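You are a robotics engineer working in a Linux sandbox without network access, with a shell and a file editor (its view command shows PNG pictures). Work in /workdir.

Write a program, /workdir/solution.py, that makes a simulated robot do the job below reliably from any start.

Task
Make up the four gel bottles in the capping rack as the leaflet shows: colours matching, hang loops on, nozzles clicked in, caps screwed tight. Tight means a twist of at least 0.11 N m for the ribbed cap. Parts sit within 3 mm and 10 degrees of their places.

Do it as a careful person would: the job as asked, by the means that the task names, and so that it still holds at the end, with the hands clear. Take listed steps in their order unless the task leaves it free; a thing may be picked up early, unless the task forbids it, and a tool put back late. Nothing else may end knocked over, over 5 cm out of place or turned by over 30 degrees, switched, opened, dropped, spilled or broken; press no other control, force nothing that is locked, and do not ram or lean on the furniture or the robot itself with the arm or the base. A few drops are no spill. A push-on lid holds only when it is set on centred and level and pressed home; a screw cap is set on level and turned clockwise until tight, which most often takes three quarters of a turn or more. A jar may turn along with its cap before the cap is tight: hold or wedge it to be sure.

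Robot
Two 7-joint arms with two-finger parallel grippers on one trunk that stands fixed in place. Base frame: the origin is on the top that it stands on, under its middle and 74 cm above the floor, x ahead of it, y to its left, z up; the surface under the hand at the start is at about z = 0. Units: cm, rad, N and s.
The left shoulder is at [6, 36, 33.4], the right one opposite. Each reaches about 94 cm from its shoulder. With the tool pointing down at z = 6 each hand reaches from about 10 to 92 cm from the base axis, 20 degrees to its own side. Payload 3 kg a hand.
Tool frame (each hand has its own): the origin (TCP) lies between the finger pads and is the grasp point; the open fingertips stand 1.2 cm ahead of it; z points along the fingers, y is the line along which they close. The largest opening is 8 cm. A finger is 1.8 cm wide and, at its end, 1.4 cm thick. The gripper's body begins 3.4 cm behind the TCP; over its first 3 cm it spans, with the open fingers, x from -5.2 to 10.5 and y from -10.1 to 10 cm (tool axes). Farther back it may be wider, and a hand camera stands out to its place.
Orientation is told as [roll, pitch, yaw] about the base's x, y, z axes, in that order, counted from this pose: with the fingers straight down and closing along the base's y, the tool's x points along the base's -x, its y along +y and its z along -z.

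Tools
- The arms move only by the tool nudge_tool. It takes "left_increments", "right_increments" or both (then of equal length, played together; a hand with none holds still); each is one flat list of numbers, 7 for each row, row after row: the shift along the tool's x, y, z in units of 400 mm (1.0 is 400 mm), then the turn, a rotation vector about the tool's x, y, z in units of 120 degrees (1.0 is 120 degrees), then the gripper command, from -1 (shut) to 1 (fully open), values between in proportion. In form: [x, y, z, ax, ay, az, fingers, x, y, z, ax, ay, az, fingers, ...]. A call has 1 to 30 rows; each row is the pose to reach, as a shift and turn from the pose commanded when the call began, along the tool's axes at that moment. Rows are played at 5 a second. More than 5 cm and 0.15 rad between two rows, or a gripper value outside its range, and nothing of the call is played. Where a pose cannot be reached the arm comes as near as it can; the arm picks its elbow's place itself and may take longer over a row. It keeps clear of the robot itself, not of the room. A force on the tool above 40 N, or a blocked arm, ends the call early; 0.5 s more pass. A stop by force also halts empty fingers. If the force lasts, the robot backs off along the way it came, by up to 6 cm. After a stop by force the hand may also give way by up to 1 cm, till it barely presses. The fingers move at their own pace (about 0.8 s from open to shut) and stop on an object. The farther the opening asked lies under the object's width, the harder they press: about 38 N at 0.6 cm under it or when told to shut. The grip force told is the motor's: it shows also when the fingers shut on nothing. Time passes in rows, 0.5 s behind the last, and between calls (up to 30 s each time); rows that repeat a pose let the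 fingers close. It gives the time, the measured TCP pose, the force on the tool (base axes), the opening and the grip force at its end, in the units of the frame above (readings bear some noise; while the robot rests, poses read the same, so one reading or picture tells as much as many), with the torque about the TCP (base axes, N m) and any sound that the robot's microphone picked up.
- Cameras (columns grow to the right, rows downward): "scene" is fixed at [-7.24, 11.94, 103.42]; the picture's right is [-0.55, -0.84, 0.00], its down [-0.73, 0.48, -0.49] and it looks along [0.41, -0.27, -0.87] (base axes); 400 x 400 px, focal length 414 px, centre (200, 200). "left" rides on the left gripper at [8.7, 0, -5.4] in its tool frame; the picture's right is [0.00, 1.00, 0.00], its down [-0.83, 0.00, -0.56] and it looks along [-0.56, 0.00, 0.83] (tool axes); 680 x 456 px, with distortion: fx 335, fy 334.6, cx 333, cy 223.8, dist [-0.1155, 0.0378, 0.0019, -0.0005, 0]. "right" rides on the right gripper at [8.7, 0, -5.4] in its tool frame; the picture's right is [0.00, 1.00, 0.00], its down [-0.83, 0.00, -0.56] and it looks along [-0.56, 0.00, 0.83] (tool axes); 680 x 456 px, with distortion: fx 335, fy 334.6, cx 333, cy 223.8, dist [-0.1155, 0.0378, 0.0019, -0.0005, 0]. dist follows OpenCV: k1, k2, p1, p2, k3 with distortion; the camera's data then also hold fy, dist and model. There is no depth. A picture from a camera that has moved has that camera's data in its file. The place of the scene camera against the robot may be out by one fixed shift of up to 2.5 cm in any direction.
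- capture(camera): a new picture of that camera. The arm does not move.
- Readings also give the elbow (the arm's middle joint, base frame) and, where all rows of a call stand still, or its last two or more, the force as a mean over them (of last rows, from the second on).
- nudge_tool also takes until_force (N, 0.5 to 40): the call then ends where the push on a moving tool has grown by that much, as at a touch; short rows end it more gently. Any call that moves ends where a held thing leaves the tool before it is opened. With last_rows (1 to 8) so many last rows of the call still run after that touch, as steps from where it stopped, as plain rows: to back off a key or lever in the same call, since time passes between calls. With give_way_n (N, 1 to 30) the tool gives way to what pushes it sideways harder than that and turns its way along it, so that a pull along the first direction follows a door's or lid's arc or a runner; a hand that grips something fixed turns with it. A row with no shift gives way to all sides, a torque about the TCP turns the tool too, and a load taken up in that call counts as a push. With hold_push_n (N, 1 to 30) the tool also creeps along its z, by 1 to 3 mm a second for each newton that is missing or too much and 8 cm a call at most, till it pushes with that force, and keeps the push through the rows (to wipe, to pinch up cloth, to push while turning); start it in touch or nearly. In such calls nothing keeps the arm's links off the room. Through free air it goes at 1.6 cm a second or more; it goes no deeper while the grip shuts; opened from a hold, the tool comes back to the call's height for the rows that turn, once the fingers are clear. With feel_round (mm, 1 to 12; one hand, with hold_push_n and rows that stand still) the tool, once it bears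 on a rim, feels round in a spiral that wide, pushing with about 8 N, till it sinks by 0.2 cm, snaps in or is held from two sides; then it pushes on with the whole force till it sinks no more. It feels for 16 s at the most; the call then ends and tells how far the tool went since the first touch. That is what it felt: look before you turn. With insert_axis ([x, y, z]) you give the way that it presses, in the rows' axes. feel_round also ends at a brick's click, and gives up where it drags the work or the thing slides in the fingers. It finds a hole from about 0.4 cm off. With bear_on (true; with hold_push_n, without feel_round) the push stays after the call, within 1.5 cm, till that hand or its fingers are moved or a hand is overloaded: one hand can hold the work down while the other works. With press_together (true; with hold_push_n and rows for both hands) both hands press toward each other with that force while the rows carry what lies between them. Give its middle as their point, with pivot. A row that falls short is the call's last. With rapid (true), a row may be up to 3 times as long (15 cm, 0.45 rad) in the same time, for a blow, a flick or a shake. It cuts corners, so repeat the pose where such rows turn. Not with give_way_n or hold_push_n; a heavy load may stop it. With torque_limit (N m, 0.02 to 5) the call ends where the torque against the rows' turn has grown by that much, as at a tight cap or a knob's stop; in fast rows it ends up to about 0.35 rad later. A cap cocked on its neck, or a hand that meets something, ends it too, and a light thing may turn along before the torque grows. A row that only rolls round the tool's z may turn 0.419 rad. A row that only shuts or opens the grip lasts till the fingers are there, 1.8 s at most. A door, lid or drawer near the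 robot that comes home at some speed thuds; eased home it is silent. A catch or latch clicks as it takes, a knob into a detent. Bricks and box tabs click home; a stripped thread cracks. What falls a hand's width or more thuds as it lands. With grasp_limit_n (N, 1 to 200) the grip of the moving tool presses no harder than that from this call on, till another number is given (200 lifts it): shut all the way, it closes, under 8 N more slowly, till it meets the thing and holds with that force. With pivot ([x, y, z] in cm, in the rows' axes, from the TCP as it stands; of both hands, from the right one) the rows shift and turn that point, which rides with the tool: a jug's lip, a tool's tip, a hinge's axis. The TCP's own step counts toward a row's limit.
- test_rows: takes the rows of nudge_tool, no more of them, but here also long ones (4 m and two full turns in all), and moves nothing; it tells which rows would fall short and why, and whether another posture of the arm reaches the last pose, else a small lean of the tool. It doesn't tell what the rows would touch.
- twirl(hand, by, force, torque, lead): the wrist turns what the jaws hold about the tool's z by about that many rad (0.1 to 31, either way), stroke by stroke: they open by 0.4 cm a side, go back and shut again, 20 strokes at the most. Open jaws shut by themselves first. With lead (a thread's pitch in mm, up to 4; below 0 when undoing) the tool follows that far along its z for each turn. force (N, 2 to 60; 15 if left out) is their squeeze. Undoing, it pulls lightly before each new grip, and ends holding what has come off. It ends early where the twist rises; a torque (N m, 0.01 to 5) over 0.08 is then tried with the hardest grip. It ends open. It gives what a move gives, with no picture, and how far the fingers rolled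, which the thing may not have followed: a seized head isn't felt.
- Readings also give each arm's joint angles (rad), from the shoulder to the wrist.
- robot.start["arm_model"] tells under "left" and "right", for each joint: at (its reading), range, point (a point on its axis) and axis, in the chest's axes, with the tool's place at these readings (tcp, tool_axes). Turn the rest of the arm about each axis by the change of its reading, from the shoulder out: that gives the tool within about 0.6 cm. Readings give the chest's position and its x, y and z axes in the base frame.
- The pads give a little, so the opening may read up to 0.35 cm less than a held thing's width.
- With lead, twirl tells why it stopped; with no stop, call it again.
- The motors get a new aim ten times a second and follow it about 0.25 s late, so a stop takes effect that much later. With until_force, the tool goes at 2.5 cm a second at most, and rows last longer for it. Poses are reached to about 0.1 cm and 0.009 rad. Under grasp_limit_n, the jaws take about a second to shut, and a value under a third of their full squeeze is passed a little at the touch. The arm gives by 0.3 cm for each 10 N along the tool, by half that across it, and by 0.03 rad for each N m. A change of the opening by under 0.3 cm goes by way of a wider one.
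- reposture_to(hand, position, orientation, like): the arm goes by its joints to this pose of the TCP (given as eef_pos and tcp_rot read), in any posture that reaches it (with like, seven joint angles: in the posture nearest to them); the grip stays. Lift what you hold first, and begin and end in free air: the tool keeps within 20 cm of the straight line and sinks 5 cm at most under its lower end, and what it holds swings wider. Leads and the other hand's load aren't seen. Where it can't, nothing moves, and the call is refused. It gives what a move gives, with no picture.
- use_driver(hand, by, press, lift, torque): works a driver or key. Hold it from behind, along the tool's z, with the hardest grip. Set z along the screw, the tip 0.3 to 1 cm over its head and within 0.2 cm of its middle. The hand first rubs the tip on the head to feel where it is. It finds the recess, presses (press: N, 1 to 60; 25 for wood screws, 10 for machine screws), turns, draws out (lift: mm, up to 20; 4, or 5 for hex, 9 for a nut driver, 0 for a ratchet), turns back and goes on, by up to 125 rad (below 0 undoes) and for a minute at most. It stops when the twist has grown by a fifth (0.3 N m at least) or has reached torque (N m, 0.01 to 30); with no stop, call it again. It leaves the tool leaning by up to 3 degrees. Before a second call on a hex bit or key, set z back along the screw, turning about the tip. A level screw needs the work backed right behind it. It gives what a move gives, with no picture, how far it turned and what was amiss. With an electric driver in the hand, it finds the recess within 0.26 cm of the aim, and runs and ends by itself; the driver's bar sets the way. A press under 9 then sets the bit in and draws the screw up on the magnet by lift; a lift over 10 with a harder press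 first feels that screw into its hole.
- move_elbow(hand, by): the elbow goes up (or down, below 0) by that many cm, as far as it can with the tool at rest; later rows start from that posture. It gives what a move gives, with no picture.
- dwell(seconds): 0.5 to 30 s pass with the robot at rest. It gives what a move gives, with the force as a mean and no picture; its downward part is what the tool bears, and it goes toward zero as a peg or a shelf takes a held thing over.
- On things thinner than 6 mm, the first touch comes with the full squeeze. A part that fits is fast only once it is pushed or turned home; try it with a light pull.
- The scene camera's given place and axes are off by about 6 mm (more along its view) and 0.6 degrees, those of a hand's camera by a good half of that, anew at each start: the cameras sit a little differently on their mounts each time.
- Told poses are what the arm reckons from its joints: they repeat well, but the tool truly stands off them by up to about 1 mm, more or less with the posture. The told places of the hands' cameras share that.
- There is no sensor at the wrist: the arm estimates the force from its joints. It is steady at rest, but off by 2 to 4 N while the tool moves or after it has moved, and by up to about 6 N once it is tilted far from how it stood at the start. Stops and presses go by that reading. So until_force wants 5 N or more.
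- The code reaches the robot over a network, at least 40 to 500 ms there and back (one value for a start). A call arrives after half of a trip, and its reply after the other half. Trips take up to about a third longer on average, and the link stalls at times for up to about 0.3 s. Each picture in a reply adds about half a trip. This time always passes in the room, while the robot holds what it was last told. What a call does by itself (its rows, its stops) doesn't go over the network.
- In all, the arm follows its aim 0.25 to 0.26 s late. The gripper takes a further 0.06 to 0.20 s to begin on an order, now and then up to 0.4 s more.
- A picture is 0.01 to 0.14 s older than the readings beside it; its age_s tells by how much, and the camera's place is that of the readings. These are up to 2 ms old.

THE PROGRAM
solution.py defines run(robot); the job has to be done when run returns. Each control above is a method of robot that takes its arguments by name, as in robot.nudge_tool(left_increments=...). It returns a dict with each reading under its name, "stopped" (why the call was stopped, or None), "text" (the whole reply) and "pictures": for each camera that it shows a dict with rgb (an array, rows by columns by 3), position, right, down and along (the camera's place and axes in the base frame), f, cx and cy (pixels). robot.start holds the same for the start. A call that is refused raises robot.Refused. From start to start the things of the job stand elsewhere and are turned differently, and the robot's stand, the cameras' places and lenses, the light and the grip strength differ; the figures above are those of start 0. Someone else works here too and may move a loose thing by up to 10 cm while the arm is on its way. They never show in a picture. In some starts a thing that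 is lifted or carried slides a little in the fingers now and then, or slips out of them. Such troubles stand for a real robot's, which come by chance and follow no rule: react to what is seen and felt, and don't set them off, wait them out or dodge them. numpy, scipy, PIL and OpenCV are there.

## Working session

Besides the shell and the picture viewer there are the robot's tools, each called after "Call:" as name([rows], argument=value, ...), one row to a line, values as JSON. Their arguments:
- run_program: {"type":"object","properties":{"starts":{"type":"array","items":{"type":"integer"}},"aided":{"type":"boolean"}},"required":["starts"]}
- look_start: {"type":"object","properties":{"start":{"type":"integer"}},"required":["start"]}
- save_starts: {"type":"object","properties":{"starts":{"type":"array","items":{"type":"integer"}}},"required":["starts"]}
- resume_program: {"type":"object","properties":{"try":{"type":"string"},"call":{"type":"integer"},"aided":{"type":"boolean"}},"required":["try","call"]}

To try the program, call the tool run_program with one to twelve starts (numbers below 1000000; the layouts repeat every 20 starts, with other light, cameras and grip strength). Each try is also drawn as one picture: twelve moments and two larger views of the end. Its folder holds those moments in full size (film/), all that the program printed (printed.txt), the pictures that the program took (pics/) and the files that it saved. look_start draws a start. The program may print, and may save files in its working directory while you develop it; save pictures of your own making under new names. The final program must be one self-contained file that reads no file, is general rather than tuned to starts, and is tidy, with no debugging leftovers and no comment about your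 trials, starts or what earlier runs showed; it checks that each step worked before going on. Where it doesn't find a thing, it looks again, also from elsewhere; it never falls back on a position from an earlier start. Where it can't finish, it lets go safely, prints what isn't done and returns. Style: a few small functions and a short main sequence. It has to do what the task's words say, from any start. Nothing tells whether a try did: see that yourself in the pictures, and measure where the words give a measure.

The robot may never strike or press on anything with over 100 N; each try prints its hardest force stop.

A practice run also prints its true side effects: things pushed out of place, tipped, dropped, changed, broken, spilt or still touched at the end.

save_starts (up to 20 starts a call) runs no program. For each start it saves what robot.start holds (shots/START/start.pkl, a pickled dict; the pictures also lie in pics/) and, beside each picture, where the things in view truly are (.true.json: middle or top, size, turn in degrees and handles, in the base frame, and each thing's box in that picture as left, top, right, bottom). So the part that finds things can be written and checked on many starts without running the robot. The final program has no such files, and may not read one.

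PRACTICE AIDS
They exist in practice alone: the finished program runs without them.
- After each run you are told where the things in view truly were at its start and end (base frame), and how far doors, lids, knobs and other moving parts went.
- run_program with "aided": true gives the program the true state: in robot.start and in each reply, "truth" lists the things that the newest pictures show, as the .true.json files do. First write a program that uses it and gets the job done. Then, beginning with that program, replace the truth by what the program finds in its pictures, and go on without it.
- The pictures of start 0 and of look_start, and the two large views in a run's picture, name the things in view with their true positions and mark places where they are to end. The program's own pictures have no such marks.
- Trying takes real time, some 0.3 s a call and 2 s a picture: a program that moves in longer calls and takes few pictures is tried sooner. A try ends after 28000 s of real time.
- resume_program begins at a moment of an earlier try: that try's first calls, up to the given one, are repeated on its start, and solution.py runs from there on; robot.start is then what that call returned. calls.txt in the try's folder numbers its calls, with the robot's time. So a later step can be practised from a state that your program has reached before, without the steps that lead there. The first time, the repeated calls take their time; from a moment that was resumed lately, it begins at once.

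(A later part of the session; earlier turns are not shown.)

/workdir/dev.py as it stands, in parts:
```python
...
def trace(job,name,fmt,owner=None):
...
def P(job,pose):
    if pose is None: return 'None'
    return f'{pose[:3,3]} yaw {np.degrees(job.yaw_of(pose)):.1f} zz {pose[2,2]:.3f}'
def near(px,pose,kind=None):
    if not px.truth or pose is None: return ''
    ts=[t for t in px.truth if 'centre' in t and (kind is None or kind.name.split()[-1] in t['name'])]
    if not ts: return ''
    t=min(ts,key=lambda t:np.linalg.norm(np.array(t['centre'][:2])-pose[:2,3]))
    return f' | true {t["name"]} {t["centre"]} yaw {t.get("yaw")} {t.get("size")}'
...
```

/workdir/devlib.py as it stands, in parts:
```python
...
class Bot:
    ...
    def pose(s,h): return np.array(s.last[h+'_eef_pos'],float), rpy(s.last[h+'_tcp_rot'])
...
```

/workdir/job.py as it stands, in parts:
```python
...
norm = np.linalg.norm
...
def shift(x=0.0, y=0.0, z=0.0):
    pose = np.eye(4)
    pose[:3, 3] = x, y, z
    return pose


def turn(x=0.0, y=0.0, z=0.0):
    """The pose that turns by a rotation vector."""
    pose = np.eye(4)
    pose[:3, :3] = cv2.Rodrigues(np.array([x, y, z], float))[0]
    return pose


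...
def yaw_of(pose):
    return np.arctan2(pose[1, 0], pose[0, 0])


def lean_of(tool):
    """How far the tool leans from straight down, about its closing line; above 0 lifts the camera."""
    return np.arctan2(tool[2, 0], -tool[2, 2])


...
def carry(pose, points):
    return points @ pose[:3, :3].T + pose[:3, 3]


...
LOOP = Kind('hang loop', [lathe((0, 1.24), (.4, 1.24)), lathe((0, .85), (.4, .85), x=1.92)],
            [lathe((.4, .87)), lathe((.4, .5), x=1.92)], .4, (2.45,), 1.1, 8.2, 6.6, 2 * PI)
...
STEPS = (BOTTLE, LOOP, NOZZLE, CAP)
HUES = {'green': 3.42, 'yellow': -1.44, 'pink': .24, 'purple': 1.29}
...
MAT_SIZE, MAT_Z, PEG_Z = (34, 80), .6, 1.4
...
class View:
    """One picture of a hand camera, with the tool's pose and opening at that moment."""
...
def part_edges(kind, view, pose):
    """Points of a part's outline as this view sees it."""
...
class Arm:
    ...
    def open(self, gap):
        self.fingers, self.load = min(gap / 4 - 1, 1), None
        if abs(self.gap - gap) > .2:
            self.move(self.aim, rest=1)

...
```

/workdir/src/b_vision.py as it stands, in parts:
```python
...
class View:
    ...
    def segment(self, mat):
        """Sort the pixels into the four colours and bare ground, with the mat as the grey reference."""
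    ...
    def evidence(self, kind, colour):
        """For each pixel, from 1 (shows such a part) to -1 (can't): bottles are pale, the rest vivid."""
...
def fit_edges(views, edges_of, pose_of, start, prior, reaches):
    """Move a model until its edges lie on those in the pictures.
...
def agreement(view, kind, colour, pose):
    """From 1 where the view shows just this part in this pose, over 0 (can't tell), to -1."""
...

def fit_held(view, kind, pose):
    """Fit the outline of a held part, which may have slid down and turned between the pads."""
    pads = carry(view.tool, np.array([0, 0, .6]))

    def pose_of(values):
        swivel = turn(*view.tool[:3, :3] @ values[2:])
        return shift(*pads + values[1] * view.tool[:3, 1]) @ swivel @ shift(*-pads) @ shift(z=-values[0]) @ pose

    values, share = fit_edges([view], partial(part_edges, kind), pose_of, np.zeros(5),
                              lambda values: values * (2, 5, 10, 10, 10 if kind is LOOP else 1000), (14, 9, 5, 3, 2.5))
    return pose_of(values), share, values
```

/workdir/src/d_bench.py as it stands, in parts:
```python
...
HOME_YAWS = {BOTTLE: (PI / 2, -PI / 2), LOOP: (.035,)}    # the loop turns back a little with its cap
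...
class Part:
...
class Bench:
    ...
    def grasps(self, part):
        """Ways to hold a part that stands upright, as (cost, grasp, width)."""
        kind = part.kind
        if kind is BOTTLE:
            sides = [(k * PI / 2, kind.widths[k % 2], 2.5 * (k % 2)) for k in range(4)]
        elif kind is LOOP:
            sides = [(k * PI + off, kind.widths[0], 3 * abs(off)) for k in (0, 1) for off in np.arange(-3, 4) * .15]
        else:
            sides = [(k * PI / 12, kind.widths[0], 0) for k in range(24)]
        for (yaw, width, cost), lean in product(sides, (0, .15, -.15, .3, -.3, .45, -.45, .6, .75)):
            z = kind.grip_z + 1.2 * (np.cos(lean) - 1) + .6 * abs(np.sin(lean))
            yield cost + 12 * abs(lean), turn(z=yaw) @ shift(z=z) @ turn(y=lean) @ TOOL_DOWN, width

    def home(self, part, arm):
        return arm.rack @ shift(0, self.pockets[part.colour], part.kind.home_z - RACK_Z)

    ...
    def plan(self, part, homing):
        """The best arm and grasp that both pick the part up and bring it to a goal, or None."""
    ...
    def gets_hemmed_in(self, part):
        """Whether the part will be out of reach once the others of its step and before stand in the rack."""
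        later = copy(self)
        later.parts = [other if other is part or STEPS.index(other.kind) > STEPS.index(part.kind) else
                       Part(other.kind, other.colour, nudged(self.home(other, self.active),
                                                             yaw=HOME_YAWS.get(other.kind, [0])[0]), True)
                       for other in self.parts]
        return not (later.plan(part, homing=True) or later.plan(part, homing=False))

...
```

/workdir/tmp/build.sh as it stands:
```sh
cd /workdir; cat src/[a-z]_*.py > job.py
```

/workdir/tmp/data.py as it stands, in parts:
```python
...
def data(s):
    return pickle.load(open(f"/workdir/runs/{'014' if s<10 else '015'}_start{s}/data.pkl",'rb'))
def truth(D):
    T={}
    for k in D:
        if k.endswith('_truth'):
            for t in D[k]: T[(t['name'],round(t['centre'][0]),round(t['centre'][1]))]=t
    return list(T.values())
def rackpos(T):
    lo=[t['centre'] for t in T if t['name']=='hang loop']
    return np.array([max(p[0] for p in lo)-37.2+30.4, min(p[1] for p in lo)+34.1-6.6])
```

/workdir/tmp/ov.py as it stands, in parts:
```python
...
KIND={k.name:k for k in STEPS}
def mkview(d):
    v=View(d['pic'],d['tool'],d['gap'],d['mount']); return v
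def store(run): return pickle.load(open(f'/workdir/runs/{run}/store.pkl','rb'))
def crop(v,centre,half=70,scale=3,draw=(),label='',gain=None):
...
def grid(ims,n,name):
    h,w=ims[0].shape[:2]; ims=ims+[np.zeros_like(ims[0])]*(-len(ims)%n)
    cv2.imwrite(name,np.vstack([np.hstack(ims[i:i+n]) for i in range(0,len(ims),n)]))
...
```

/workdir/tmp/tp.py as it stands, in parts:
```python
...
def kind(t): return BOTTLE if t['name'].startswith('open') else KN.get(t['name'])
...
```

```bash
cd /workdir; python3 - <<'E'
p='src/d_bench.py'; s=open(p).read()
old=s[s.index("        later.parts = [other if other is part"):s.index("        return not (later.plan")]
s=s.replace(old,'''        later.parts = [part] + [
            Part(other.kind, other.colour, self.home(other, self.active) @ turn(z=HOME_YAWS.get(other.kind, [0])[0]), True)
            for other in self.parts if other is not part and STEPS.index(other.kind) <= STEPS.index(part.kind)]
''')
s=s.replace('''            z = kind.grip_z + 1.2 * (np.cos(lean) - 1) + .6 * abs(np.sin(lean))
''','''            z = max(kind.grip_z, MAT_Z + 1.27 - part.pose[2, 3]) + 1.2 * (np.cos(lean) - 1) + .6 * abs(np.sin(lean))
''')
open(p,'w').write(s)
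E
cat > devtrace.py <<'E'
from dev import *
def install(job,px):
    p=lambda x:P(job,x)
    trace(job,'refine',lambda r,view,kind,pose:f'{kind.name} {p(r[0])} share {r[1]:.2f}'+near(px,r[0],kind))
    trace(job,'fit_rack',lambda r,views,rack,*a:f'{p(r[0])} d{(r[0]-rack)[:3,3]} share {r[1]:.2f}')
    trace(job,'fit_mount',lambda r,*a:f'{p(r[0])} mount {r[1][:3]} {np.degrees(r[1][3:])} share {r[2]:.2f}')
    trace(job,'fit_held',lambda r,view,kind,pose:f'{kind.name} slide {r[2][0]:.2f} y {r[2][1]:.2f} rot {np.degrees(r[2][2:])} share {r[1]:.2f} pose {p(pose)}'+near(px,pose,kind))
    trace(job,'spot',lambda r,bench,part,views:f'{part} {p(r)}' if r is not None else '')
    trace(job,'choose',lambda r,bench,parts:f'=== {r.part} {r.arm.side} cost {r.cost:.1f} lean {np.degrees(job.lean_of(r.grasp)):.0f} homing {r.homing} tilt {r.tilt:.2f}',job.Bench)
    trace(job,'sight',lambda r,bench,plan:f'{plan.part} {r}')
    trace(job,'try_home',lambda r,plan,home:f'{plan.part} {r} at {p(home)}'+near(px,home,plan.part.kind))
    def vd(v): return dict(pic=v.pic,tool=v.tool,camera=v.camera,gap=v.gap,mount=v.mount,truth=v.truth)
    old=job.View.__init__
    def init(s,picture,tool,gap,mount):
        old(s,picture,tool,gap,mount); s.pic=picture; s.gap=gap; s.mount=mount; s.truth=px.truth; s.n=px.n
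    job.View.__init__=init
    def keep(name,fn):
        f=getattr(job,name)
        def g(*a,**k):
            r=f(*a,**k); px.store.append((name,px.n,fn(r,*a,**k))); return r
        setattr(job,name,g)
    keep('fit_held',lambda r,view,kind,pose:dict(view=vd(view),kind=kind.name,pose=pose,r=r))
    keep('refine',lambda r,view,kind,pose:dict(view=vd(view),kind=kind.name,pose=pose,r=r))
    keep('check',lambda r,plan,view:dict(view=vd(view),kind=plan.part.kind.name,colour=plan.part.colour,pose=plan.part.pose,homing=plan.homing))
E
sh tmp/build.sh; cd tmp; python3 tp.py 13 18; df -h /workdir | tail -1; du -sh /workdir/runs
```

```text
13 8.8 76 [16] LLR'R LLLL<green cap>L RRRL LLLL 
18 9.8 75 [15] hemmed yellow cap [18.  -0.6] True RRRR'(4.4,9d) LLLL R'RRL LLLR 
/dev/vda        252G  3.3G   78G   4% /
1.8G	/workdir/runs
```

Call:
run_program(starts=[3,4,8,9], aided=true)

```text
start 3: the program ran to its end; ended at 759 s after 341 calls; force stops 0; side effects: none; picture: runs/023_start3/film.png
truly, at the start (base frame, cm): open mint bottle middle [37.1, 28.3, 4.0], turned -122.0 degrees; hang loop middle [30.7, -24.1, 1.6], turned 0.0 degrees; open lemon bottle middle [48.3, 9.9, 4.0], turned 141.0 degrees; hang loop middle [37.2, -24.1, 1.6], turned 0.0 degrees; open rose bottle middle [48.4, 23.6, 4.0], turned -142.0 degrees; hang loop middle [36.2, -17.1, 1.6], turned 0.0 degrees; open lavender bottle middle [22.5, 24.0, 4.0], turned -48.0 degrees; hang loop middle [29.7, -17.1, 1.6], turned 0.0 degrees; dropper nozzle middle [45.4, 35.8, 1.6], turned 50.0 degrees; ribbed cap middle [43.6, -16.5, 2.1], turned -46.0 degrees; dropper nozzle middle [39.8, 32.9, 1.6], turned 154.0 degrees; ribbed cap middle [49.4, -25.9, 2.1], turned -80.0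 degrees; dropper nozzle middle [36.6, 6.8, 1.6], turned -7.0 degrees; ribbed cap middle [32.8, -33.7, 2.1], turned 69.0 degrees; dropper nozzle middle [19.6, 18.6, 1.6], turned 20.0 degrees; ribbed cap middle [20.7, -20.8, 2.1], turned -144.0 degrees
truly, at the end (base frame, cm): open mint bottle middle [30.4, 13.4, 4.8], turned -92.0 degrees; hang loop middle [31.1, 13.4, 6.8], turned -2.0 degrees; open lemon bottle middle [30.4, 6.7, 4.8], turned 85.0 degrees; hang loop middle [31.2, 6.7, 6.8], turned -5.0 degrees; open rose bottle middle [30.4, 0.1, 4.8], turned 86.0 degrees; hang loop middle [31.1, 0.1, 6.8], turned 0.0 degrees; open lavender bottle middle [30.4, -6.5, 4.8], turned 87.0 degrees; hang loop middle [31.1, -6.5, 6.8], turned -3.0 degrees; ribbed cap middle [30.4, 13.4, 8.4], turned 121.0 degrees; ribbed cap middle [30.4, 6.7, 8.4], turned 81.0 degrees; ribbed cap middle [30.4, 0.1, 8.4], turned -127.0 degrees; ribbed cap middle [30.4, -6.5, 8.4], turned 23.0 degrees
Not done: nothing

start 4: the program ran to its end; ended at 849 s after 492 calls; force stops 0; side effects: none; picture: runs/023_start4/film.png
truly, at the start (base frame, cm): open mint bottle middle [20.1, -9.8, 4.0], turned -84.0 degrees; hang loop middle [30.7, -34.1, 1.6], turned 0.0 degrees; open lemon bottle middle [22.0, -2.3, 4.0], turned -63.0 degrees; hang loop middle [37.2, -34.1, 1.6], turned 0.0 degrees; open rose bottle middle [45.3, -9.7, 4.0], turned 61.0 degrees; hang loop middle [36.2, -27.1, 1.6], turned 0.0 degrees; open lavender bottle middle [36.4, 11.7, 4.0], turned -64.0 degrees; hang loop middle [29.7, -27.1, 1.6], turned 0.0 degrees; dropper nozzle middle [50.6, -23.9, 1.6], turned -53.0 degrees; ribbed cap middle [47.2, -17.1, 2.1], turned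 96.0 degrees; ribbed cap middle [28.0, -38.7, 2.1], turned -105.0 degrees; dropper nozzle middle [40.7, -1.2, 1.6], turned 70.0 degrees; ribbed cap middle [41.9, 3.0, 2.1], turned -138.0 degrees; dropper nozzle middle [48.7, 17.3, 1.6], turned 94.0 degrees; ribbed cap middle [24.5, -34.2, 2.1], turned 124.0 degrees; bottling leaflet middle [64.6, -6.0, 13.3], turned -90.0 degrees
truly, at the end (base frame, cm): open mint bottle middle [30.4, 3.3, 4.8], turned -95.0 degrees; hang loop middle [31.1, 3.2, 6.8], turned -3.0 degrees; open lemon bottle middle [30.4, -3.3, 4.8], turned -93.0 degrees; hang loop middle [31.1, -3.4, 6.8], turned -5.0 degrees; open rose bottle middle [30.4, -9.9, 4.8], turned -93.0 degrees; hang loop middle [31.2, -9.8, 6.8], turned 4.0 degrees; open lavender bottle middle [30.4, -16.5, 4.8], turned -92.0 degrees; hang loop middle [31.1, -16.6, 6.8], turned -2.0 degrees; ribbed cap middle [30.4, 3.3, 8.4], turned -99.0 degrees; ribbed cap middle [30.4, -3.3, 8.4], turned 45.0 degrees; ribbed cap middle [30.4, -9.9, 8.4], turned -30.0 degrees; ribbed cap middle [30.4, -16.5, 8.4], turned 123.0 degrees
The yellow bottle needs another try: stopped in row 5 (left hand): the held thing left the tool; the commanded pose is now the measured one
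The pink hang loop needs another try: stopped (left hand): the held thing left the tool; the commanded pose is now the measured one
The pink hang loop needs another try: the pink hang loop does not go home
The purple cap needs another try: the fingers did not close on the purple cap
Not done: nothing

start 8: the program ran to its end; ended at 930 s after 424 calls; force stops 0; side effects: none; picture: runs/023_start8/film.png
truly, at the start (base frame, cm): open mint bottle middle [47.8, -5.5, 4.0], turned -71.0 degrees; hang loop middle [30.7, -34.1, 1.6], turned 0.0 degrees; open lemon bottle middle [50.3, 4.2, 4.0], turned 143.0 degrees; hang loop middle [37.2, -34.1, 1.6], turned 0.0 degrees; open rose bottle middle [23.9, 15.0, 4.0], turned -27.0 degrees; hang loop middle [36.2, -27.1, 1.6], turned 0.0 degrees; open lavender bottle middle [19.0, -0.4, 4.0], turned 45.0 degrees; hang loop middle [29.7, -27.1, 1.6], turned 0.0 degrees; dropper nozzle middle [34.2, 27.0, 1.6], turned -26.0 degrees; ribbed cap middle [38.3, -7.1, 2.1], turned -23.0 degrees; dropper nozzle middle [25.6, 22.6, 1.6], turned -120.0 degrees; ribbed cap middle [24.8, -29.1, 2.1], turned -147.0 degrees; dropper nozzle middle [31.8, 22.9, 1.6], turned -5.0 degrees; ribbed cap middle [30.7, -43.4, 2.1], turned -162.0 degrees; dropper nozzle middle [23.0, -11.2, 1.6], turned 33.0 degrees; ribbed cap middle [49.3, -27.3, 2.1], turned -108.0 degrees
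truly, at the end (base frame, cm): open mint bottle middle [30.4, 3.3, 4.8], turned -93.0 degrees; hang loop middle [31.1, 3.4, 6.8], turned 1.0 degrees; open lemon bottle middle [30.4, -3.3, 4.8], turned 86.0 degrees; hang loop middle [31.1, -3.4, 6.8], turned -5.0 degrees; open rose bottle middle [30.4, -9.9, 4.8], turned -93.0 degrees; hang loop middle [31.2, -9.9, 6.8], turned -5.0 degrees; open lavender bottle middle [30.4, -16.5, 4.8], turned 86.0 degrees; hang loop middle [31.2, -16.6, 6.8], turned -7.0 degrees; ribbed cap middle [30.4, 3.3, 8.4], turned -36.0 degrees; ribbed cap middle [30.4, -3.3, 8.4], turned 18.0 degrees; dropper nozzle middle [30.4, -9.9, 8.6], turned 169.0 degrees; ribbed cap middle [30.4, -9.9, 8.4], turned 168.0 degrees; ribbed cap middle [30.4, -16.5, 8.4], turned 59.0 degrees
Not done: nothing

start 9: the program ran to its end; ended at 750 s after 374 calls; force stops 0; side effects: none; picture: runs/023_start9/film.png
truly, at the start (base frame, cm): open mint bottle middle [20.6, 21.4, 4.0], turned 104.0 degrees; hang loop middle [30.7, -34.1, 1.6], turned 0.0 degrees; open lemon bottle middle [27.1, 17.2, 4.0], turned -83.0 degrees; hang loop middle [37.2, -34.1, 1.6], turned 0.0 degrees; open rose bottle middle [21.6, -0.3, 4.0], turned -10.0 degrees; hang loop middle [36.2, -27.1, 1.6], turned 0.0 degrees; open lavender bottle middle [44.8, 23.9, 4.0], turned -142.0 degrees; hang loop middle [29.7, -27.1, 1.6], turned 0.0 degrees; dropper nozzle middle [31.7, 18.4, 1.6], turned 18.0 degrees; ribbed cap middle [45.0, -38.9, 2.1], turned 73.0 degrees; dropper nozzle middle [50.5, 14.0, 1.6], turned -164.0 degrees; ribbed cap middle [24.2, -35.9, 2.1], turned 137.0 degrees; dropper nozzle middle [19.3, 14.0, 1.6], turned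 135.0 degrees; ribbed cap middle [49.3, -21.2, 2.1], turned 41.0 degrees; dropper nozzle middle [47.2, 7.7, 1.6], turned 141.0 degrees; ribbed cap middle [37.7, -39.0, 2.1], turned 116.0 degrees
truly, at the end (base frame, cm): open mint bottle middle [30.4, 3.3, 4.8], turned 84.0 degrees; hang loop middle [35.8, 2.0, 2.0], turned 169.0 degrees; open lemon bottle middle [30.4, -3.3, 4.8], turned -93.0 degrees; hang loop middle [31.1, -3.2, 6.8], turned 4.0 degrees; open rose bottle middle [30.4, -9.9, 4.8], turned 87.0 degrees; hang loop middle [31.1, -9.9, 6.8], turned -6.0 degrees; open lavender bottle middle [30.4, -16.5, 4.8], turned 85.0 degrees; hang loop middle [31.1, -16.6, 6.8], turned -6.0 degrees; ribbed cap middle [30.4, 3.3, 8.4], turned -113.0 degrees; ribbed cap middle [30.4, -3.3, 8.4], turned 140.0 degrees; ribbed cap middle [30.4, -9.9, 8.4], turned 30.0 degrees; ribbed cap middle [30.4, -16.5, 8.4], turned 178.0 degrees
Not done: nothing
```

```bash
cd /workdir; grep -h "try_home.*loop" runs/023_start*/log.txt | sed 's/ size.*//; s/\[[0-9.]*, [0-9.]*, [0-9.]*\]$//; s/try_home ([0-9.]*s): //' | cut -c1-150; grep -n "choose.*green hang" runs/023_start9/log.txt
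```

```text
pink hang loop True at [30.39  0.17  6.62] yaw 1.9 zz 1.000 | true hang loop [31.2, 0.2, 7.0] yaw 4.0 
yellow hang loop True at [30.39  6.77  6.61] yaw 1.9 zz 1.000 | true hang loop [31.2, 6.7, 7.0] yaw 2.0 
purple hang loop True at [30.35 -6.5   6.7 ] yaw 2.0 zz 1.000 | true hang loop [31.2, -6.5, 7.0] yaw 1.0 
green hang loop True at [30.37 13.39  6.63] yaw 1.9 zz 1.000 | true hang loop [31.2, 13.4, 7.0] yaw 1.0 
purple hang loop True at [ 30.38 -16.54   6.66] yaw 2.1 zz 1.000 | true hang loop [31.1, -16.6, 7.0] yaw 1.0 
yellow hang loop True at [30.39 -3.28  6.6 ] yaw 2.1 zz 1.000 | true hang loop [31.1, -3.3, 7.0] yaw 2.0 
green hang loop True at [30.37  3.33  6.59] yaw 2.1 zz 1.000 | true hang loop [31.1, 3.3, 7.0] yaw 2.0 
pink hang loop False at [30.41 -9.88  6.65] yaw 2.0 zz 1.000 | true hang loop [31.1, -9.9, 8.3] yaw -1.0 
pink hang loop False at [30.53 -9.93  6.65] yaw 2.0 zz 1.000 | true hang loop [31.2, -10.0, 7.8] yaw 2.0 
pink hang loop False at [30.28 -9.82  6.65] yaw 2.0 zz 1.000 | true hang loop [31.0, -9.9, 7.8] yaw 2.0 
pink hang loop False at [30.46 -9.75  6.65] yaw 2.0 zz 1.000 | true hang loop [31.1, -9.8, 7.8] yaw 2.0 
pink hang loop False at [ 30.35 -10.     6.65] yaw 2.0 zz 1.000 | true hang loop [31.1, -10.0, 7.8] yaw 2.0 
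pink hang loop False at [30.66 -9.99  6.65] yaw 2.0 zz 1.000 | true hang loop [31.3, -10.0, 7.8] yaw 3.0 
pink hang loop False at [30.15 -9.76  6.65] yaw 2.0 zz 1.000 | true hang loop [31.1, -9.9, 8.7] yaw 11.0 
pink hang loop False at [30.59 -9.8   6.65] yaw 2.0 zz 1.000 | true hang loop [31.3, -9.9, 7.8] yaw 3.0 
pink hang loop False at [30.22 -9.95  6.65] yaw 2.0 zz 1.000 | true hang loop [30.9, -10.0, 7.8] yaw 3.0 
pink hang loop False at [ 30.48 -10.06   6.65] yaw 2.0 zz 1.000 | true hang loop [31.2, -10.1, 7.8] yaw 3.0 
pink hang loop False at [30.33 -9.69  6.65] yaw 2.0 zz 1.000 | true hang loop [31.1, -9.8, 7.8] yaw 3.0 
pink hang loop True at [30.41 -9.88  6.62] yaw 2.0 zz 1.000 | true hang loop [31.2, -9.7, 6.9] yaw 3.0 
pink hang loop True at [30.43 -9.96  6.59] yaw 2.0 zz 1.000 | true hang loop [31.2, -9.9, 7.2] yaw 1.0 
purple hang loop True at [ 30.42 -16.59   6.62] yaw 2.0 zz 1.000 | true hang loop [31.3, -16.6, 7.2] yaw -5.0 
green hang loop False at [30.41  3.25  6.61] yaw 2.0 zz 1.000 | true hang loop [31.0, 3.3, 7.8] yaw 2.0 
green hang loop False at [30.55  3.26  6.61] yaw 2.0 zz 1.000 | true hang loop [31.2, 3.4, 7.8] yaw 3.0 
green hang loop False at [30.27  3.25  6.61] yaw 2.0 zz 1.000 | true hang loop [31.3, 3.3, 7.7] yaw 3.0 
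green hang loop False at [30.4   3.39  6.61] yaw 2.0 zz 1.000 | true hang loop [31.4, 3.5, 7.0] yaw 3.0 
green hang loop False at [30.41  3.11  6.61] yaw 2.0 zz 1.000 | true hang loop [31.3, 3.2, 8.1] yaw 3.0 
green hang loop False at [30.69  3.26  6.61] yaw 2.0 zz 1.000 | true hang loop [31.7, 3.4, 8.2] yaw 3.0 
green hang loop True at [30.13  3.24  6.61] yaw 2.0 zz 1.000 | true hang loop [31.3, 3.3, 6.8] yaw 3.0 
yellow hang loop True at [30.41 -3.38  6.6 ] yaw 2.0 zz 1.000 | true hang loop [31.1, -3.4, 7.1] yaw 2.0 
pink hang loop True at [ 30.39 -10.05   6.62] yaw 2.3 zz 1.000 | true hang loop [31.2, -10.0, 7.1] yaw -1.0 
purple hang loop True at [ 30.37 -16.72   6.64] yaw 2.3 zz 1.000 | true hang loop [31.2, -16.6, 7.1] yaw 0.0 
green hang loop True at [30.41  3.19  6.69] yaw 2.3 zz 1.000 | true hang loop [30.9, 2.3, 8.7] yaw 3.0 
yellow hang loop False at [30.33 -3.45  6.6 ] yaw 2.0 zz 1.000 | true hang loop [31.2, -3.3, 8.2] yaw 9.0 
yellow hang loop True at [30.21 -3.39  6.6 ] yaw 2.0 zz 1.000 | true hang loop [31.2, -3.3, 7.1] yaw 9.0 
212:choose (0.2s): === green hang loop left cost 2.1 lean 0 homing True tilt 0.40
```

```bash
cd /workdir; sed -n 212,250p runs/023_start9/log.txt | grep -v "^spot\|capture" | sed 's/STOP stopped in row \([0-9]*\) (.... *hand): the force on the tool changed.*/STOP \1/; s/nudge_ //; s/ size.*//' | cut -c1-220; grep -h "fit_held.*loop" runs/023_start*/log.txt | sed 's/fit_held ([0-9.]*s): hang loop//; s/ \[[0-9.]*, [0-9.]*, [0-9.]*\]$//; s/true hang loop//' | cut -c1-150 | head -70
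```

```text
choose (0.2s): === green hang loop left cost 2.1 lean 0 homing True tilt 0.40
  #144 t198.9 repost l [35.82, -34.37, 12.52] rot[0.003, -0.002, 0.003] F[-1.7, 0.9, 0.1] gap 3.57   
refine (0.0s): hang loop [ 29.97 -34.27   1.4 ] yaw 0.3 zz 1.000 share 0.84 | true hang loop [30.7, -34.1, 1.6] yaw 0.0 [4.0, 2.4, 0.4]
  #146 t200.3 l [30.0, -34.25, 11.99] rot[0.0, -0.005, 0.005] F[0.7, 1.0, 0.7] gap 3.57   
  #147 t201.8 l [29.98, -34.26, 4.1] rot[0.002, -0.002, 0.004] F[-0.1, -0.1, 1.3] gap 3.57   
sight (0.2s): green hang loop True
  #149 t203.4 l [29.99, -34.32, 2.45] rot[0.002, -0.002, 0.004] F[-0.9, 1.5, 2.9] gap 3.57 {'until_force': 8}  
  #150 t205.2 l [30.0, -34.25, 2.52] rot[0.002, -0.002, 0.004] F[-1.2, 1.3, 1.5] gap 2.34 {'grasp_limit_n': 24}  
fit_held (0.1s): hang loop slide -0.36 y -0.04 rot [1.66 5.23 0.16] share 0.72 pose [ 29.97 -34.25   1.4 ] yaw 0.3 zz 1.000 | true hang loop [30.7, -34.2, 1.7] yaw -2.0 [4.0, 2.4, 0.4]
  #152 t207.0 l [29.97, -34.24, 13.07] rot[0.004, -0.002, 0.004] F[-0.9, -0.1, -0.5] gap 2.34   
  #153 t210.1 repost l [30.38, 3.18, 13.08] rot[0.001, 0.0, 0.038] F[1.2, -1.6, -0.7] gap 2.34   
fit_rack (0.0s): [30.45 -6.71  3.29] yaw 0.3 zz 1.000 d[0.05 0.06 0.09] share 0.90
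  #155 t211.7 l [31.17, 3.13, 10.35] rot[0.003, 0.398, 0.044] F[-2.8, 0.9, 1.8] gap 2.34   
fit_held (0.0s): hang loop slide -0.09 y 0.05 rot [-4.76  2.24  4.22] share 0.57 pose [30.71  3.11  9.33] yaw 2.6 zz 0.921 | true hang loop [31.5, 3.1, 9.4] yaw 1.0 [4.0, 2.4, 0.4]
  #157 t213.5 l [31.15, 3.2, 9.4] rot[0.004, 0.397, 0.044] F[-1.0, 1.8, 1.7] gap 2.34 {'until_force': 8}  
  #158 t214.8 l [30.75, 3.15, 9.42] rot[0.004, 0.397, 0.044] F[-0.4, 2.6, 0.0] gap 2.34 {'until_force': 8}  
  #159 t216.2 l [30.22, 3.11, 9.2] rot[0.003, -0.004, 0.039] F[2.5, 0.0, 4.1] gap 2.34 {'until_force': 8}  
  #160 t217.2 l [30.39, 3.08, 9.14] rot[0.003, -0.004, 0.039] F[-1.3, 0.3, 10.4] gap 2.34 {'until_force': 8}  
  #161 t219.2 l [30.49, 3.04, 7.88] rot[-0.002, -0.005, 0.037] F[0.3, 0.4, 1.6] gap 2.03 {'until_force': 7} STOP 6
try_home (0.1s): green hang loop True at [30.41  3.19  6.69] yaw 2.3 zz 1.000 | true hang loop [30.9, 2.3, 8.7] yaw 3.0 [4.0, 2.4, 0.4]
  #162 t220.6 l [30.42, 3.2, 7.87] rot[0.0, -0.005, 0.037] F[0.2, -0.2, 0.9] gap 3.53   
  #163 t221.8 l [30.38, 3.21, 14.01] rot[0.002, -0.002, 0.038] F[-0.6, 0.0, -1.6] gap 3.53   
choose (0.2s): === yellow hang loop left cost 4.4 lean 0 homing True tilt -0.40
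  #165 t227.5 repost l [32.68, -32.15, 12.49] rot[0.0, 0.002, 2.693] F[-0.2, 2.4, 0.5] gap 3.53   
refine (0.0s): hang loop [ 36.33 -34.2    1.4 ] yaw 0.7 zz 1.000 share 0.75 | true hang loop [37.2, -34.1, 1.6] yaw 0.0 [4.0, 2.4, 0.4]
  #167 t228.8 l [36.31, -34.16, 11.97] rot[-0.002, 0.0, 2.702] F[-1.2, -0.1, 0.2] gap 3.53   
  #168 t230.2 l [36.35, -34.23, 4.17] rot[0.0, 0.001, 2.704] F[-1.2, 0.3, 2.1] gap 3.53   
sight (0.2s): yellow hang loop True
  #170 t231.8 l [36.34, -34.19, 2.5] rot[0.0, 0.001, 2.704] F[-1.1, 0.4, 1.2] gap 3.53 {'until_force': 8}  
  #171 t233.4 l [36.34, -34.2, 2.51] rot[0.0, 0.001, 2.704] F[-0.9, 0.4, 0.9] gap 2.38 {'grasp_limit_n': 24}  
 slide -0.12 y -0.01 rot [ 6.97  4.08 -3.46] share 0.57 pose [ 35.42 -17.03   1.4 ] yaw 0.2 zz 1.000 |  [36.2, -17.0, 1.7] yaw 2.0
 slide -0.22 y 0.06 rot [ 2.52  1.14 -1.72] share 0.84 pose [30.69  0.12  9.26] yaw 2.0 zz 0.922 |  [31.6, 0.2, 9.2] yaw 4.0
 slide -0.21 y -0.18 rot [-6.18  6.47 -6.19] share 0.35 pose [ 36.44 -24.03   1.4 ] yaw 0.3 zz 1.000 |  [37.2, -24.1, 1.7] yaw 0.0
 slide -0.10 y 0.07 rot [ 1.81  0.11 -0.17] share 0.85 pose [30.71  6.72  9.24] yaw 1.8 zz 0.920 |  [31.5, 6.8, 9.2] yaw 2.0
 slide -0.02 y -0.09 rot [ 9.07  7.42 -7.28] share 0.67 pose [ 28.93 -17.02   1.4 ] yaw -0.1 zz 1.000 |  [29.6, -17.1, 1.7] yaw -1.0
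 slide -0.20 y 0.08 rot [-0.94  0.56  1.08] share 0.79 pose [30.61 -6.38  9.37] yaw 0.1 zz 0.921 |  [31.4, -6.4, 9.4] yaw -1.0
 slide -0.33 y 0.08 rot [-3.6  10.15  1.12] share 0.56 pose [ 29.9  -24.09   1.4 ] yaw 0.1 zz 1.000 |  [30.7, -24.1, 1.7] yaw -1.0
 slide -0.04 y 0.01 rot [-2.79  0.23  0.64] share 0.78 pose [30.68 13.42  9.32] yaw 2.0 zz 0.919 |  [31.5, 13.4, 9.2] yaw 1.0
 slide -0.11 y 0.10 rot [-0.57  3.02  2.77] share 0.57 pose [ 35.43 -27.04   1.4 ] yaw 0.0 zz 1.000 |  [36.2, -27.0, 1.7] yaw 1.0
 slide -0.15 y -0.23 rot [-7.39  3.55 -8.83] share 0.47 pose [ 28.94 -27.06   1.4 ] yaw -0.1 zz 1.000 |  [29.7, -27.1, 1.7] yaw -1.0
 slide -0.16 y 0.03 rot [0.53 0.33 0.43] share 0.82 pose [ 30.65 -16.43   9.34] yaw 0.0 zz 0.922 |  [31.5, -16.4, 9.3] yaw 0.0
 slide -0.04 y 0.10 rot [-3.01  2.83  3.15] share 0.57 pose [ 36.45 -34.04   1.4 ] yaw 0.0 zz 1.000 |  [37.2, -34.0, 1.7] yaw 0.0
 slide -0.12 y 0.03 rot [0.71 0.4  0.24] share 0.81 pose [30.67 -3.27  9.3 ] yaw 1.7 zz 0.918 |  [31.5, -3.3, 9.2] yaw 1.0
 slide -0.10 y -0.14 rot [10.13  6.46 -9.21] share 0.67 pose [ 29.93 -34.05   1.4 ] yaw 0.0 zz 1.000 |  [30.7, -34.0, 1.7] yaw 1.0
 slide -0.17 y 0.12 rot [-1.58  2.31  0.9 ] share 0.66 pose [30.65  3.46  9.24] yaw 0.4 zz 0.922 |  [31.5, 3.6, 9.2] yaw 1.0
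 slide -0.19 y -0.18 rot [12.99 -2.97  4.68] share 0.57 pose [ 35.06 -27.01   1.4 ] yaw 11.7 zz 1.000 |  [35.7, -26.9, 2.2] yaw 9.0
 slide -0.09 y 0.14 rot [-2.01  1.41  9.5 ] share 0.56 pose [30.64 -9.97  9.36] yaw 3.9 zz 0.921 |  [31.5, -10.1, 9.8] yaw -3.0
 slide 0.06 y 0.11 rot [-1.07 -1.04  3.39] share 0.57 pose [ 30.74 -10.06   9.37] yaw 3.7 zz 0.920 |  [31.6, -10.2, 9.7] yaw -3.0
 slide 1.27 y 0.47 rot [ 14.5  -17.    19.41] share 0.44 pose [30.52 -9.95  9.29] yaw 3.7 zz 0.921 |  [31.3, -10.0, 9.3] yaw 10.0
 slide -0.34 y 0.02 rot [-8.99 13.45 30.38] share 0.42 pose [30.7  -9.84  9.3 ] yaw 4.0 zz 0.920 |  [31.4, -9.9, 9.2] yaw 10.0
 slide 1.31 y 0.51 rot [ 10.07 -16.92  20.97] share 0.39 pose [ 30.55 -10.12   9.24] yaw 3.8 zz 0.920 |  [31.3, -10.1, 9.2] yaw 11.0
 slide -0.24 y 0.17 rot [ 3.49  8.93 26.58] share 0.38 pose [ 30.86 -10.08   9.33] yaw 4.0 zz 0.920 |  [31.6, -10.1, 9.2] yaw 11.0
 slide 0.61 y 0.01 rot [ 2.62 -8.96 18.54] share 0.44 pose [30.45 -9.84  9.33] yaw 3.6 zz 0.920 |  [31.2, -9.9, 9.3] yaw 11.0
 slide -0.22 y 0.23 rot [10.49  4.96 27.71] share 0.47 pose [30.83 -9.86  9.27] yaw 3.6 zz 0.920 |  [31.6, -9.9, 9.2] yaw 11.0
 slide 1.28 y 0.72 rot [ 19.96 -16.22  21.97] share 0.48 pose [ 30.48 -10.     9.34] yaw 3.8 zz 0.922 |  [31.2, -10.0, 9.3] yaw 11.0
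 slide -0.15 y -0.09 rot [-6.94 10.43 18.42] share 0.44 pose [ 30.71 -10.17   9.31] yaw 3.8 zz 0.921 |  [31.5, -10.2, 9.2] yaw 12.0
 slide -0.12 y 0.34 rot [16.93  0.84 27.75] share 0.49 pose [30.6  -9.86  9.35] yaw 3.7 zz 0.921 |  [31.3, -9.8, 9.3] yaw 12.0
 slide -0.23 y 0.09 rot [ 3.03  1.02 -0.43] share 0.84 pose [47.94 -6.59  0.6 ] yaw 1.4 zz 1.000 |  [48.7, -6.5, 1.0] yaw 2.0
 slide 0.19 y 0.23 rot [-1.91 -4.81  4.64] share 0.50 pose [30.71 -9.87  9.22] yaw 1.8 zz 0.921 |  [31.5, -9.8, 9.2] yaw 3.0
 slide -0.14 y 0.09 rot [-8.14  3.31  3.45] share 0.57 pose [ 35.47 -27.2    1.4 ] yaw -0.0 zz 1.000 |  [36.2, -27.1, 1.8] yaw -1.0
 slide -0.30 y 0.07 rot [-2.95  1.17  2.04] share 0.70 pose [ 30.73 -10.02   9.23] yaw 2.2 zz 0.921 |  [31.5, -10.0, 9.3] yaw 1.0
 slide 0.10 y -0.02 rot [10.08  3.45 -2.89] share 0.41 pose [ 28.96 -27.19   1.4 ] yaw -0.0 zz 1.000 |  [29.8, -27.2, 1.8] yaw -7.0
 slide -0.37 y -0.33 rot [11.17  7.27 -4.73] share 0.56 pose [ 30.66 -16.49   9.34] yaw -0.0 zz 0.921 |  [31.6, -16.4, 9.4] yaw -8.0
 slide -0.15 y -0.39 rot [-14.64   6.82  -9.49] share 0.41 pose [ 29.97 -34.14   1.4 ] yaw -0.0 zz 1.000 |  [30.6, -34.1, 1.6] yaw 0.0
 slide -0.18 y -0.28 rot [ 13.43  13.53 -23.73] share 0.59 pose [30.73  3.21  9.27] yaw 1.8 zz 0.921 |  [31.3, 3.2, 8.8] yaw 2.0
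 slide -0.08 y 0.30 rot [-11.31   1.21  14.39] share 0.52 pose [31.08  3.29  9.42] yaw 1.8 zz 0.919 |  [31.5, 3.3, 8.8] yaw 2.0
 slide -0.10 y 0.01 rot [0.17 2.44 4.82] share 0.55 pose [30.8   3.26  9.61] yaw 2.2 zz 0.924 |  [31.3, 3.3, 9.1] yaw 2.0
 slide -0.03 y 0.28 rot [-9.55  0.19 16.  ] share 0.48 pose [30.99  3.39  9.36] yaw 2.0 zz 0.923 |  [31.5, 3.4, 8.9] yaw 3.0
 slide 0.09 y 0.32 rot [ 8.86 10.4   6.3 ] share 0.46 pose [30.97  3.13  9.21] yaw 2.0 zz 0.922 |  [31.6, 3.2, 8.9] yaw 3.0
 slide 0.05 y 0.18 rot [ 6.72 11.86 -5.93] share 0.35 pose [31.33  3.33  9.55] yaw 2.0 zz 0.920 |  [32.0, 3.4, 9.2] yaw 3.0
 slide 0.00 y 0.27 rot [ 4.04 11.64 -2.89] share 0.35 pose [30.91  3.29  9.74] yaw 2.4 zz 0.921 |  [31.6, 3.3, 9.4] yaw 3.0
 slide 0.01 y 0.00 rot [ 0.03 -0.56  0.19] share 0.79 pose [ 36.47 -34.15   1.4 ] yaw -0.1 zz 1.000 |  [37.1, -34.1, 1.6] yaw 0.0
 slide -0.23 y 0.23 rot [2.31 3.56 6.34] share 0.54 pose [30.7  -3.38  9.25] yaw 1.8 zz 0.920 |  [31.4, -3.3, 9.2] yaw 2.0
 slide -0.14 y 0.15 rot [-6.1   4.42  4.68] share 0.59 pose [ 35.46 -27.26   1.4 ] yaw 0.4 zz 1.000 |  [36.3, -27.2, 1.7] yaw -3.0
 slide -0.04 y 0.02 rot [-2.94  4.13  7.51] share 0.65 pose [ 30.15 -10.02   9.32] yaw 3.1 zz 0.922 |  [30.9, -10.0, 9.9] yaw -1.0
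 slide -0.18 y -0.47 rot [  1.26   8.15 -13.92] share 0.34 pose [ 28.93 -27.25   1.4 ] yaw 0.1 zz 1.000 |  [29.8, -27.2, 1.7] yaw -3.0
 slide -0.17 y -0.01 rot [-0.77  0.01  2.29] share 0.74 pose [ 30.67 -16.59   9.28] yaw 0.6 zz 0.920 |  [31.5, -16.5, 9.3] yaw -2.0
 slide -0.36 y -0.04 rot [1.66 5.23 0.16] share 0.72 pose [ 29.97 -34.25   1.4 ] yaw 0.3 zz 1.000 |  [30.7, -34.2, 1.7] yaw -2.0
 slide -0.09 y 0.05 rot [-4.76  2.24  4.22] share 0.57 pose [30.71  3.11  9.33] yaw 2.6 zz 0.921 |  [31.5, 3.1, 9.4] yaw 1.0
 slide 0.05 y -0.08 rot [3.31 2.09 2.8 ] share 0.70 pose [ 36.33 -34.19   1.4 ] yaw 0.7 zz 1.000 |  [37.2, -34.1, 1.7] yaw 2.0
 slide -0.00 y 0.04 rot [-1.02 -0.33 -2.37] share 0.84 pose [30.6  -3.59  9.3 ] yaw 4.2 zz 0.920 |  [31.6, -3.6, 9.2] yaw 6.0
 slide 0.08 y -0.14 rot [-2.55  4.35  0.05] share 0.53 pose [30.44 -3.58  9.29] yaw 3.7 zz 0.921 |  [31.4, -3.5, 9.3] yaw 14.0
```

```bash
cd /workdir/tmp; cat > ovh.py <<'E'
from ov import *
# usage: ovh.py kind half scale run:from:to ...
ims=[]
for spec in sys.argv[4:]:
  run,a,b=spec.split(':')
  for name,n,d in store(run):
    if name=='fit_held' and sys.argv[1] in d['kind'] and int(a)<=n<=int(b):
        v=mkview(d['view']); k=KIND[d['kind']]; pose=d['pose']
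        ims.append(crop(v,carry(pose,k.middle),int(sys.argv[2]),int(sys.argv[3]),[(carry(pose,part_edges(k,v,pose)[0])[::3],(0,0,255))],f'{run[-2:]} {n}'))
grid(ims[:20],5,'a.png')
E
python3 ovh.py loop 60 2 023_start9:0:999 023_start4:140:200 023_start8:150:190
```

```text
(no output)
```

View /workdir/tmp/a.png

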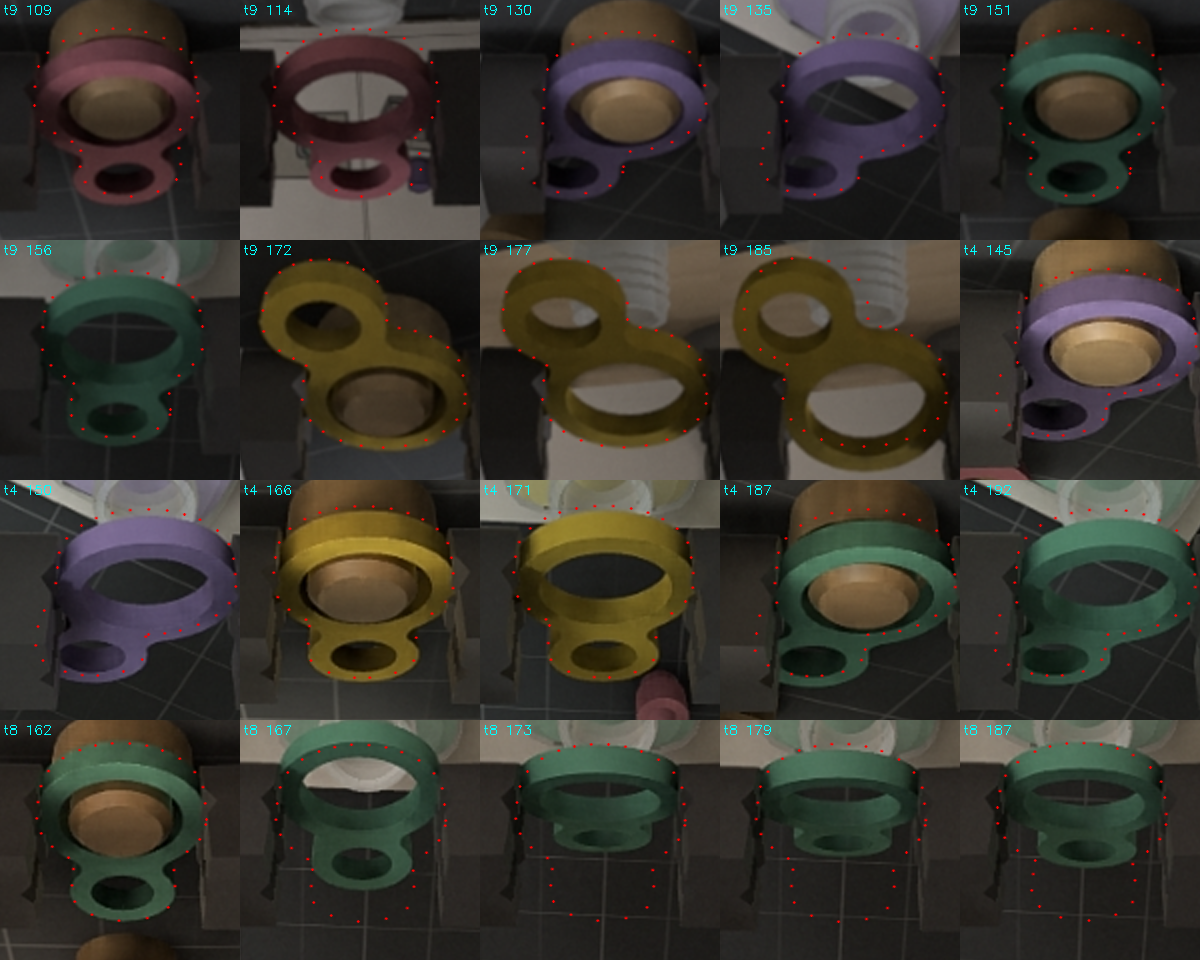

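```bash
cd /workdir; python3 - <<'E'
p='src/b_vision.py'; s=open(p).read()
old=s[s.index("def fit_held(view, kind, pose):"):]
s=s.replace(old,'''def fit_held(view, kind, colour, pose):
    """Fit a vivid part that may have slid and turned between the pads; returns its pose and the share that fits."""
    pads = carry(pose, np.array([0, 0, min(kind.grip_z - .5, kind.height / 2 + .3)]))
    across, closing = np.cross(view.tool[:3, 1], pose[:3, 2]), view.tool[:3, 1]

    def pose_of(values):
        down, x, y, pitch, yaw = values
        return shift(*pads + x * across + y * closing - (0, 0, down)) @ turn(*pitch * closing) @ shift(*-pads) @ \\
            pose @ turn(z=yaw)

    def prior(values):
        return values * (3, 25, 10, 3, 3 if kind.repeat else 1000)

    def likelihood(values):
        return agreement(view, kind, colour, pose_of(values)) - .02 * norm(prior(values))

    guesses = product(np.arange(-.2, .9, .2), [0], [0], np.arange(-4, 5) * .15, (0, -.2, .2)[:3 if kind.repeat else 1])
    values = max(map(np.array, guesses), key=likelihood)
    tinted = copy(view)
    tinted.image = 60 * np.dstack([view.evidence(kind, colour).clip(0, 1)] * 2)
    values, share = fit_edges([tinted], partial(part_edges, kind), pose_of, values, prior, (8, 5, 3))
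    values, share = fit_edges([view], partial(part_edges, kind), pose_of, values, prior, (2, 2))
    return pose_of(values), share, values
''')
open(p,'w').write(s)
E
sh tmp/build.sh; cd tmp; cat > th.py <<'E'
from ov import *
import glob,time
def colour_of(v,k,pose):
    return max(HUES,key=lambda c:agreement(v,k,c,pose))
def mat_of(run):
    s=int(run.split('start')[1])%20
    from data import data,truth,rackpos
    rk=rackpos(truth(data(s))); return shift(rk[0]+5.5,rk[1],.6)
if __name__=='__main__':
  ims=[]; E=[]
  for run in sorted(glob.glob('/workdir/runs/'+sys.argv[2]+'*')):
    run=run.split('/')[-1]; mat=mat_of(run)
    for name,n,d in store(run):
      if name=='fit_held' and sys.argv[1] in d['kind']:
        vd=dict(d['view']); vd['gap']+=.6; v=mkview(vd).segment(mat); k=KIND[d['kind']]; pose=d['pose']; c=d.get('colour') or colour_of(v,k,pose)
        t0=time.time(); r,share,val=fit_held(v,k,c,pose); dt=time.time()-t0
        ts=[t for t in d['view']['truth'] if 'centre' in t and k.name.split()[-1] in t['name']]
        mid=carry(r,k.middle); mid0=carry(pose,k.middle)
        if not ts: continue
        t=min(ts,key=lambda t:norm(np.array(t['centre'])-mid)); e=mid-t['centre']; e0=mid0-t['centre']
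        ey=(np.degrees(yaw_of(r))-t['yaw'])*(k is LOOP)
        E.append(np.r_[e,ey,e0]); ag=agreement(v,k,c,r)
        if len(sys.argv)>3 and (share<float(sys.argv[3]) or abs(e).max()>.2 or abs(ey)>3): 
            print(run[-7:],n,f'val {val[:3]} {np.degrees(val[3:]).round()} sh {share:.2f} ag {ag:.2f} err {e} yaw {ey:.1f} | before {e0} {dt:.2f}s')
            ims.append(crop(v,mid,60,2,[(carry(r,part_edges(k,v,r)[0])[::3],(0,0,255))],f'{run[-2:]} {n}'))
  E=np.array(E); print(len(E),'median',np.median(E,0),'mad',1.48*np.median(abs(E-np.median(E,0)),0))
  if ims: grid(ims[:20],5,'a.png')
E
python3 th.py loop 023 .6
```

```text
_start3 160 val [0.58 0.   0.03] [ 34. -13.] sh 0.42 ag 0.31 err [-0.18 -0.18 -0.96] yaw -17.1 | before [ 0.09  0.07 -0.1 ] 0.09s
_start3 165 val [0.61 0.43 0.06] [7. 1.] sh 0.63 ag 0.64 err [ 0.25  0.28 -0.96] yaw 1.1 | before [-0.01  0.05 -0.11] 0.09s
_start4 145 val [-0.13 -0.09  0.06] [ 1. 11.] sh 0.67 ag 0.68 err [-0.12  0.2   0.01] yaw 12.3 | before [ 0.01  0.04 -0.1 ] 0.10s
_start4 150 val [0.49 0.42 0.06] [6. 9.] sh 0.62 ag 0.73 err [ 0.17  0.33 -0.77] yaw 9.0 | before [-0.07  0.01 -0.05] 0.09s
_start4 192 val [0.01 0.   0.08] [10. 12.] sh 0.60 ag 0.74 err [-0.21  0.07 -0.16] yaw 10.3 | before [-0.06 -0.1  -0.04] 0.11s
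_start4 231 val [-0.57 -0.    0.15] [34. 34.] sh 0.69 ag 0.53 err [-0.3   0.73  0.53] yaw 38.4 | before [ 0.01  0.07 -0.09] 0.12s
_start4 239 val [-0.52 -0.    0.13] [34. 29.] sh 0.63 ag 0.56 err [-0.23  0.67  0.54] yaw 34.8 | before [0.09 0.08 0.01] 0.14s
_start4 247 val [-0.57  0.    0.34] [33. 35.] sh 0.63 ag 0.49 err [-0.2   0.84  0.59] yaw 37.9 | before [ 0.04 -0.   -0.05] 0.13s
_start4 255 val [-0.51  0.    0.13] [33. 35.] sh 0.60 ag 0.54 err [-0.28  0.68  0.62] yaw 38.1 | before [0.05 0.03 0.05] 0.11s
_start4 263 val [-0.56 -0.   -0.01] [29.  5.] sh 0.78 ag 0.81 err [-0.26  0.26  0.35] yaw 8.8 | before [ 0.04  0.08 -0.06] 0.09s
_start4 267 val [-0.61  0.01 -0.  ] [29.  9.] sh 0.84 ag 0.79 err [-0.27  0.28  0.45] yaw 12.9 | before [ 0.02  0.06 -0.02] 0.11s
_start4 275 val [-0.46  0.12 -0.01] [29.  2.] sh 0.79 ag 0.86 err [-0.14  0.12  0.2 ] yaw 5.1 | before [ 0.06  0.02 -0.04] 0.12s
_start4 283 val [-0.6   0.    0.01] [29. -4.] sh 0.84 ag 0.85 err [-0.31  0.14  0.43] yaw -2.6 | before [-0.01  0.05  0.03] 0.13s
_start4 291 val [-0.53  0.01  0.16] [30.  3.] sh 0.83 ag 0.78 err [-0.15  0.27  0.32] yaw 6.2 | before [ 0.09 -0.04 -0.03] 0.12s
_start8 141 val [-0.18 -0.   -0.06] [13. 12.] sh 0.43 ag 0.60 err [-0.14  0.07 -0.18] yaw 18.2 | before [-0.08  0.01 -0.2 ] 0.12s
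_start8 146 val [-0.23 -0.01 -0.2 ] [13. 31.] sh 0.54 ag 0.58 err [-0.32  0.08 -0.06] yaw 42.2 | before [-0.15 -0.06 -0.15] 0.15s
_start9 135 val [0.57 0.4  0.01] [7. 6.] sh 0.63 ag 0.72 err [ 0.2   0.19 -0.91] yaw 7.7 | before [-0.05 -0.04 -0.11] 0.09s
_start9 177 val [-0.   -0.01  0.05] [-0.  2.] sh 0.86 ag 0.81 err [-0.23  0.02  0.02] yaw 0.6 | before [-0.21  0.03  0.02] 0.10s
_start9 185 val [-0.21 -0.09  0.03] [-12.   7.] sh 0.82 ag 0.81 err [-0.23  0.01  0.02] yaw 0.2 | before [-0.18 -0.07 -0.09] 0.09s
52 median [-0.02  0.02  0.02  0.28  0.    0.01 -0.09] mad [0.12 0.09 0.07 1.12 0.1  0.07 0.08]
```

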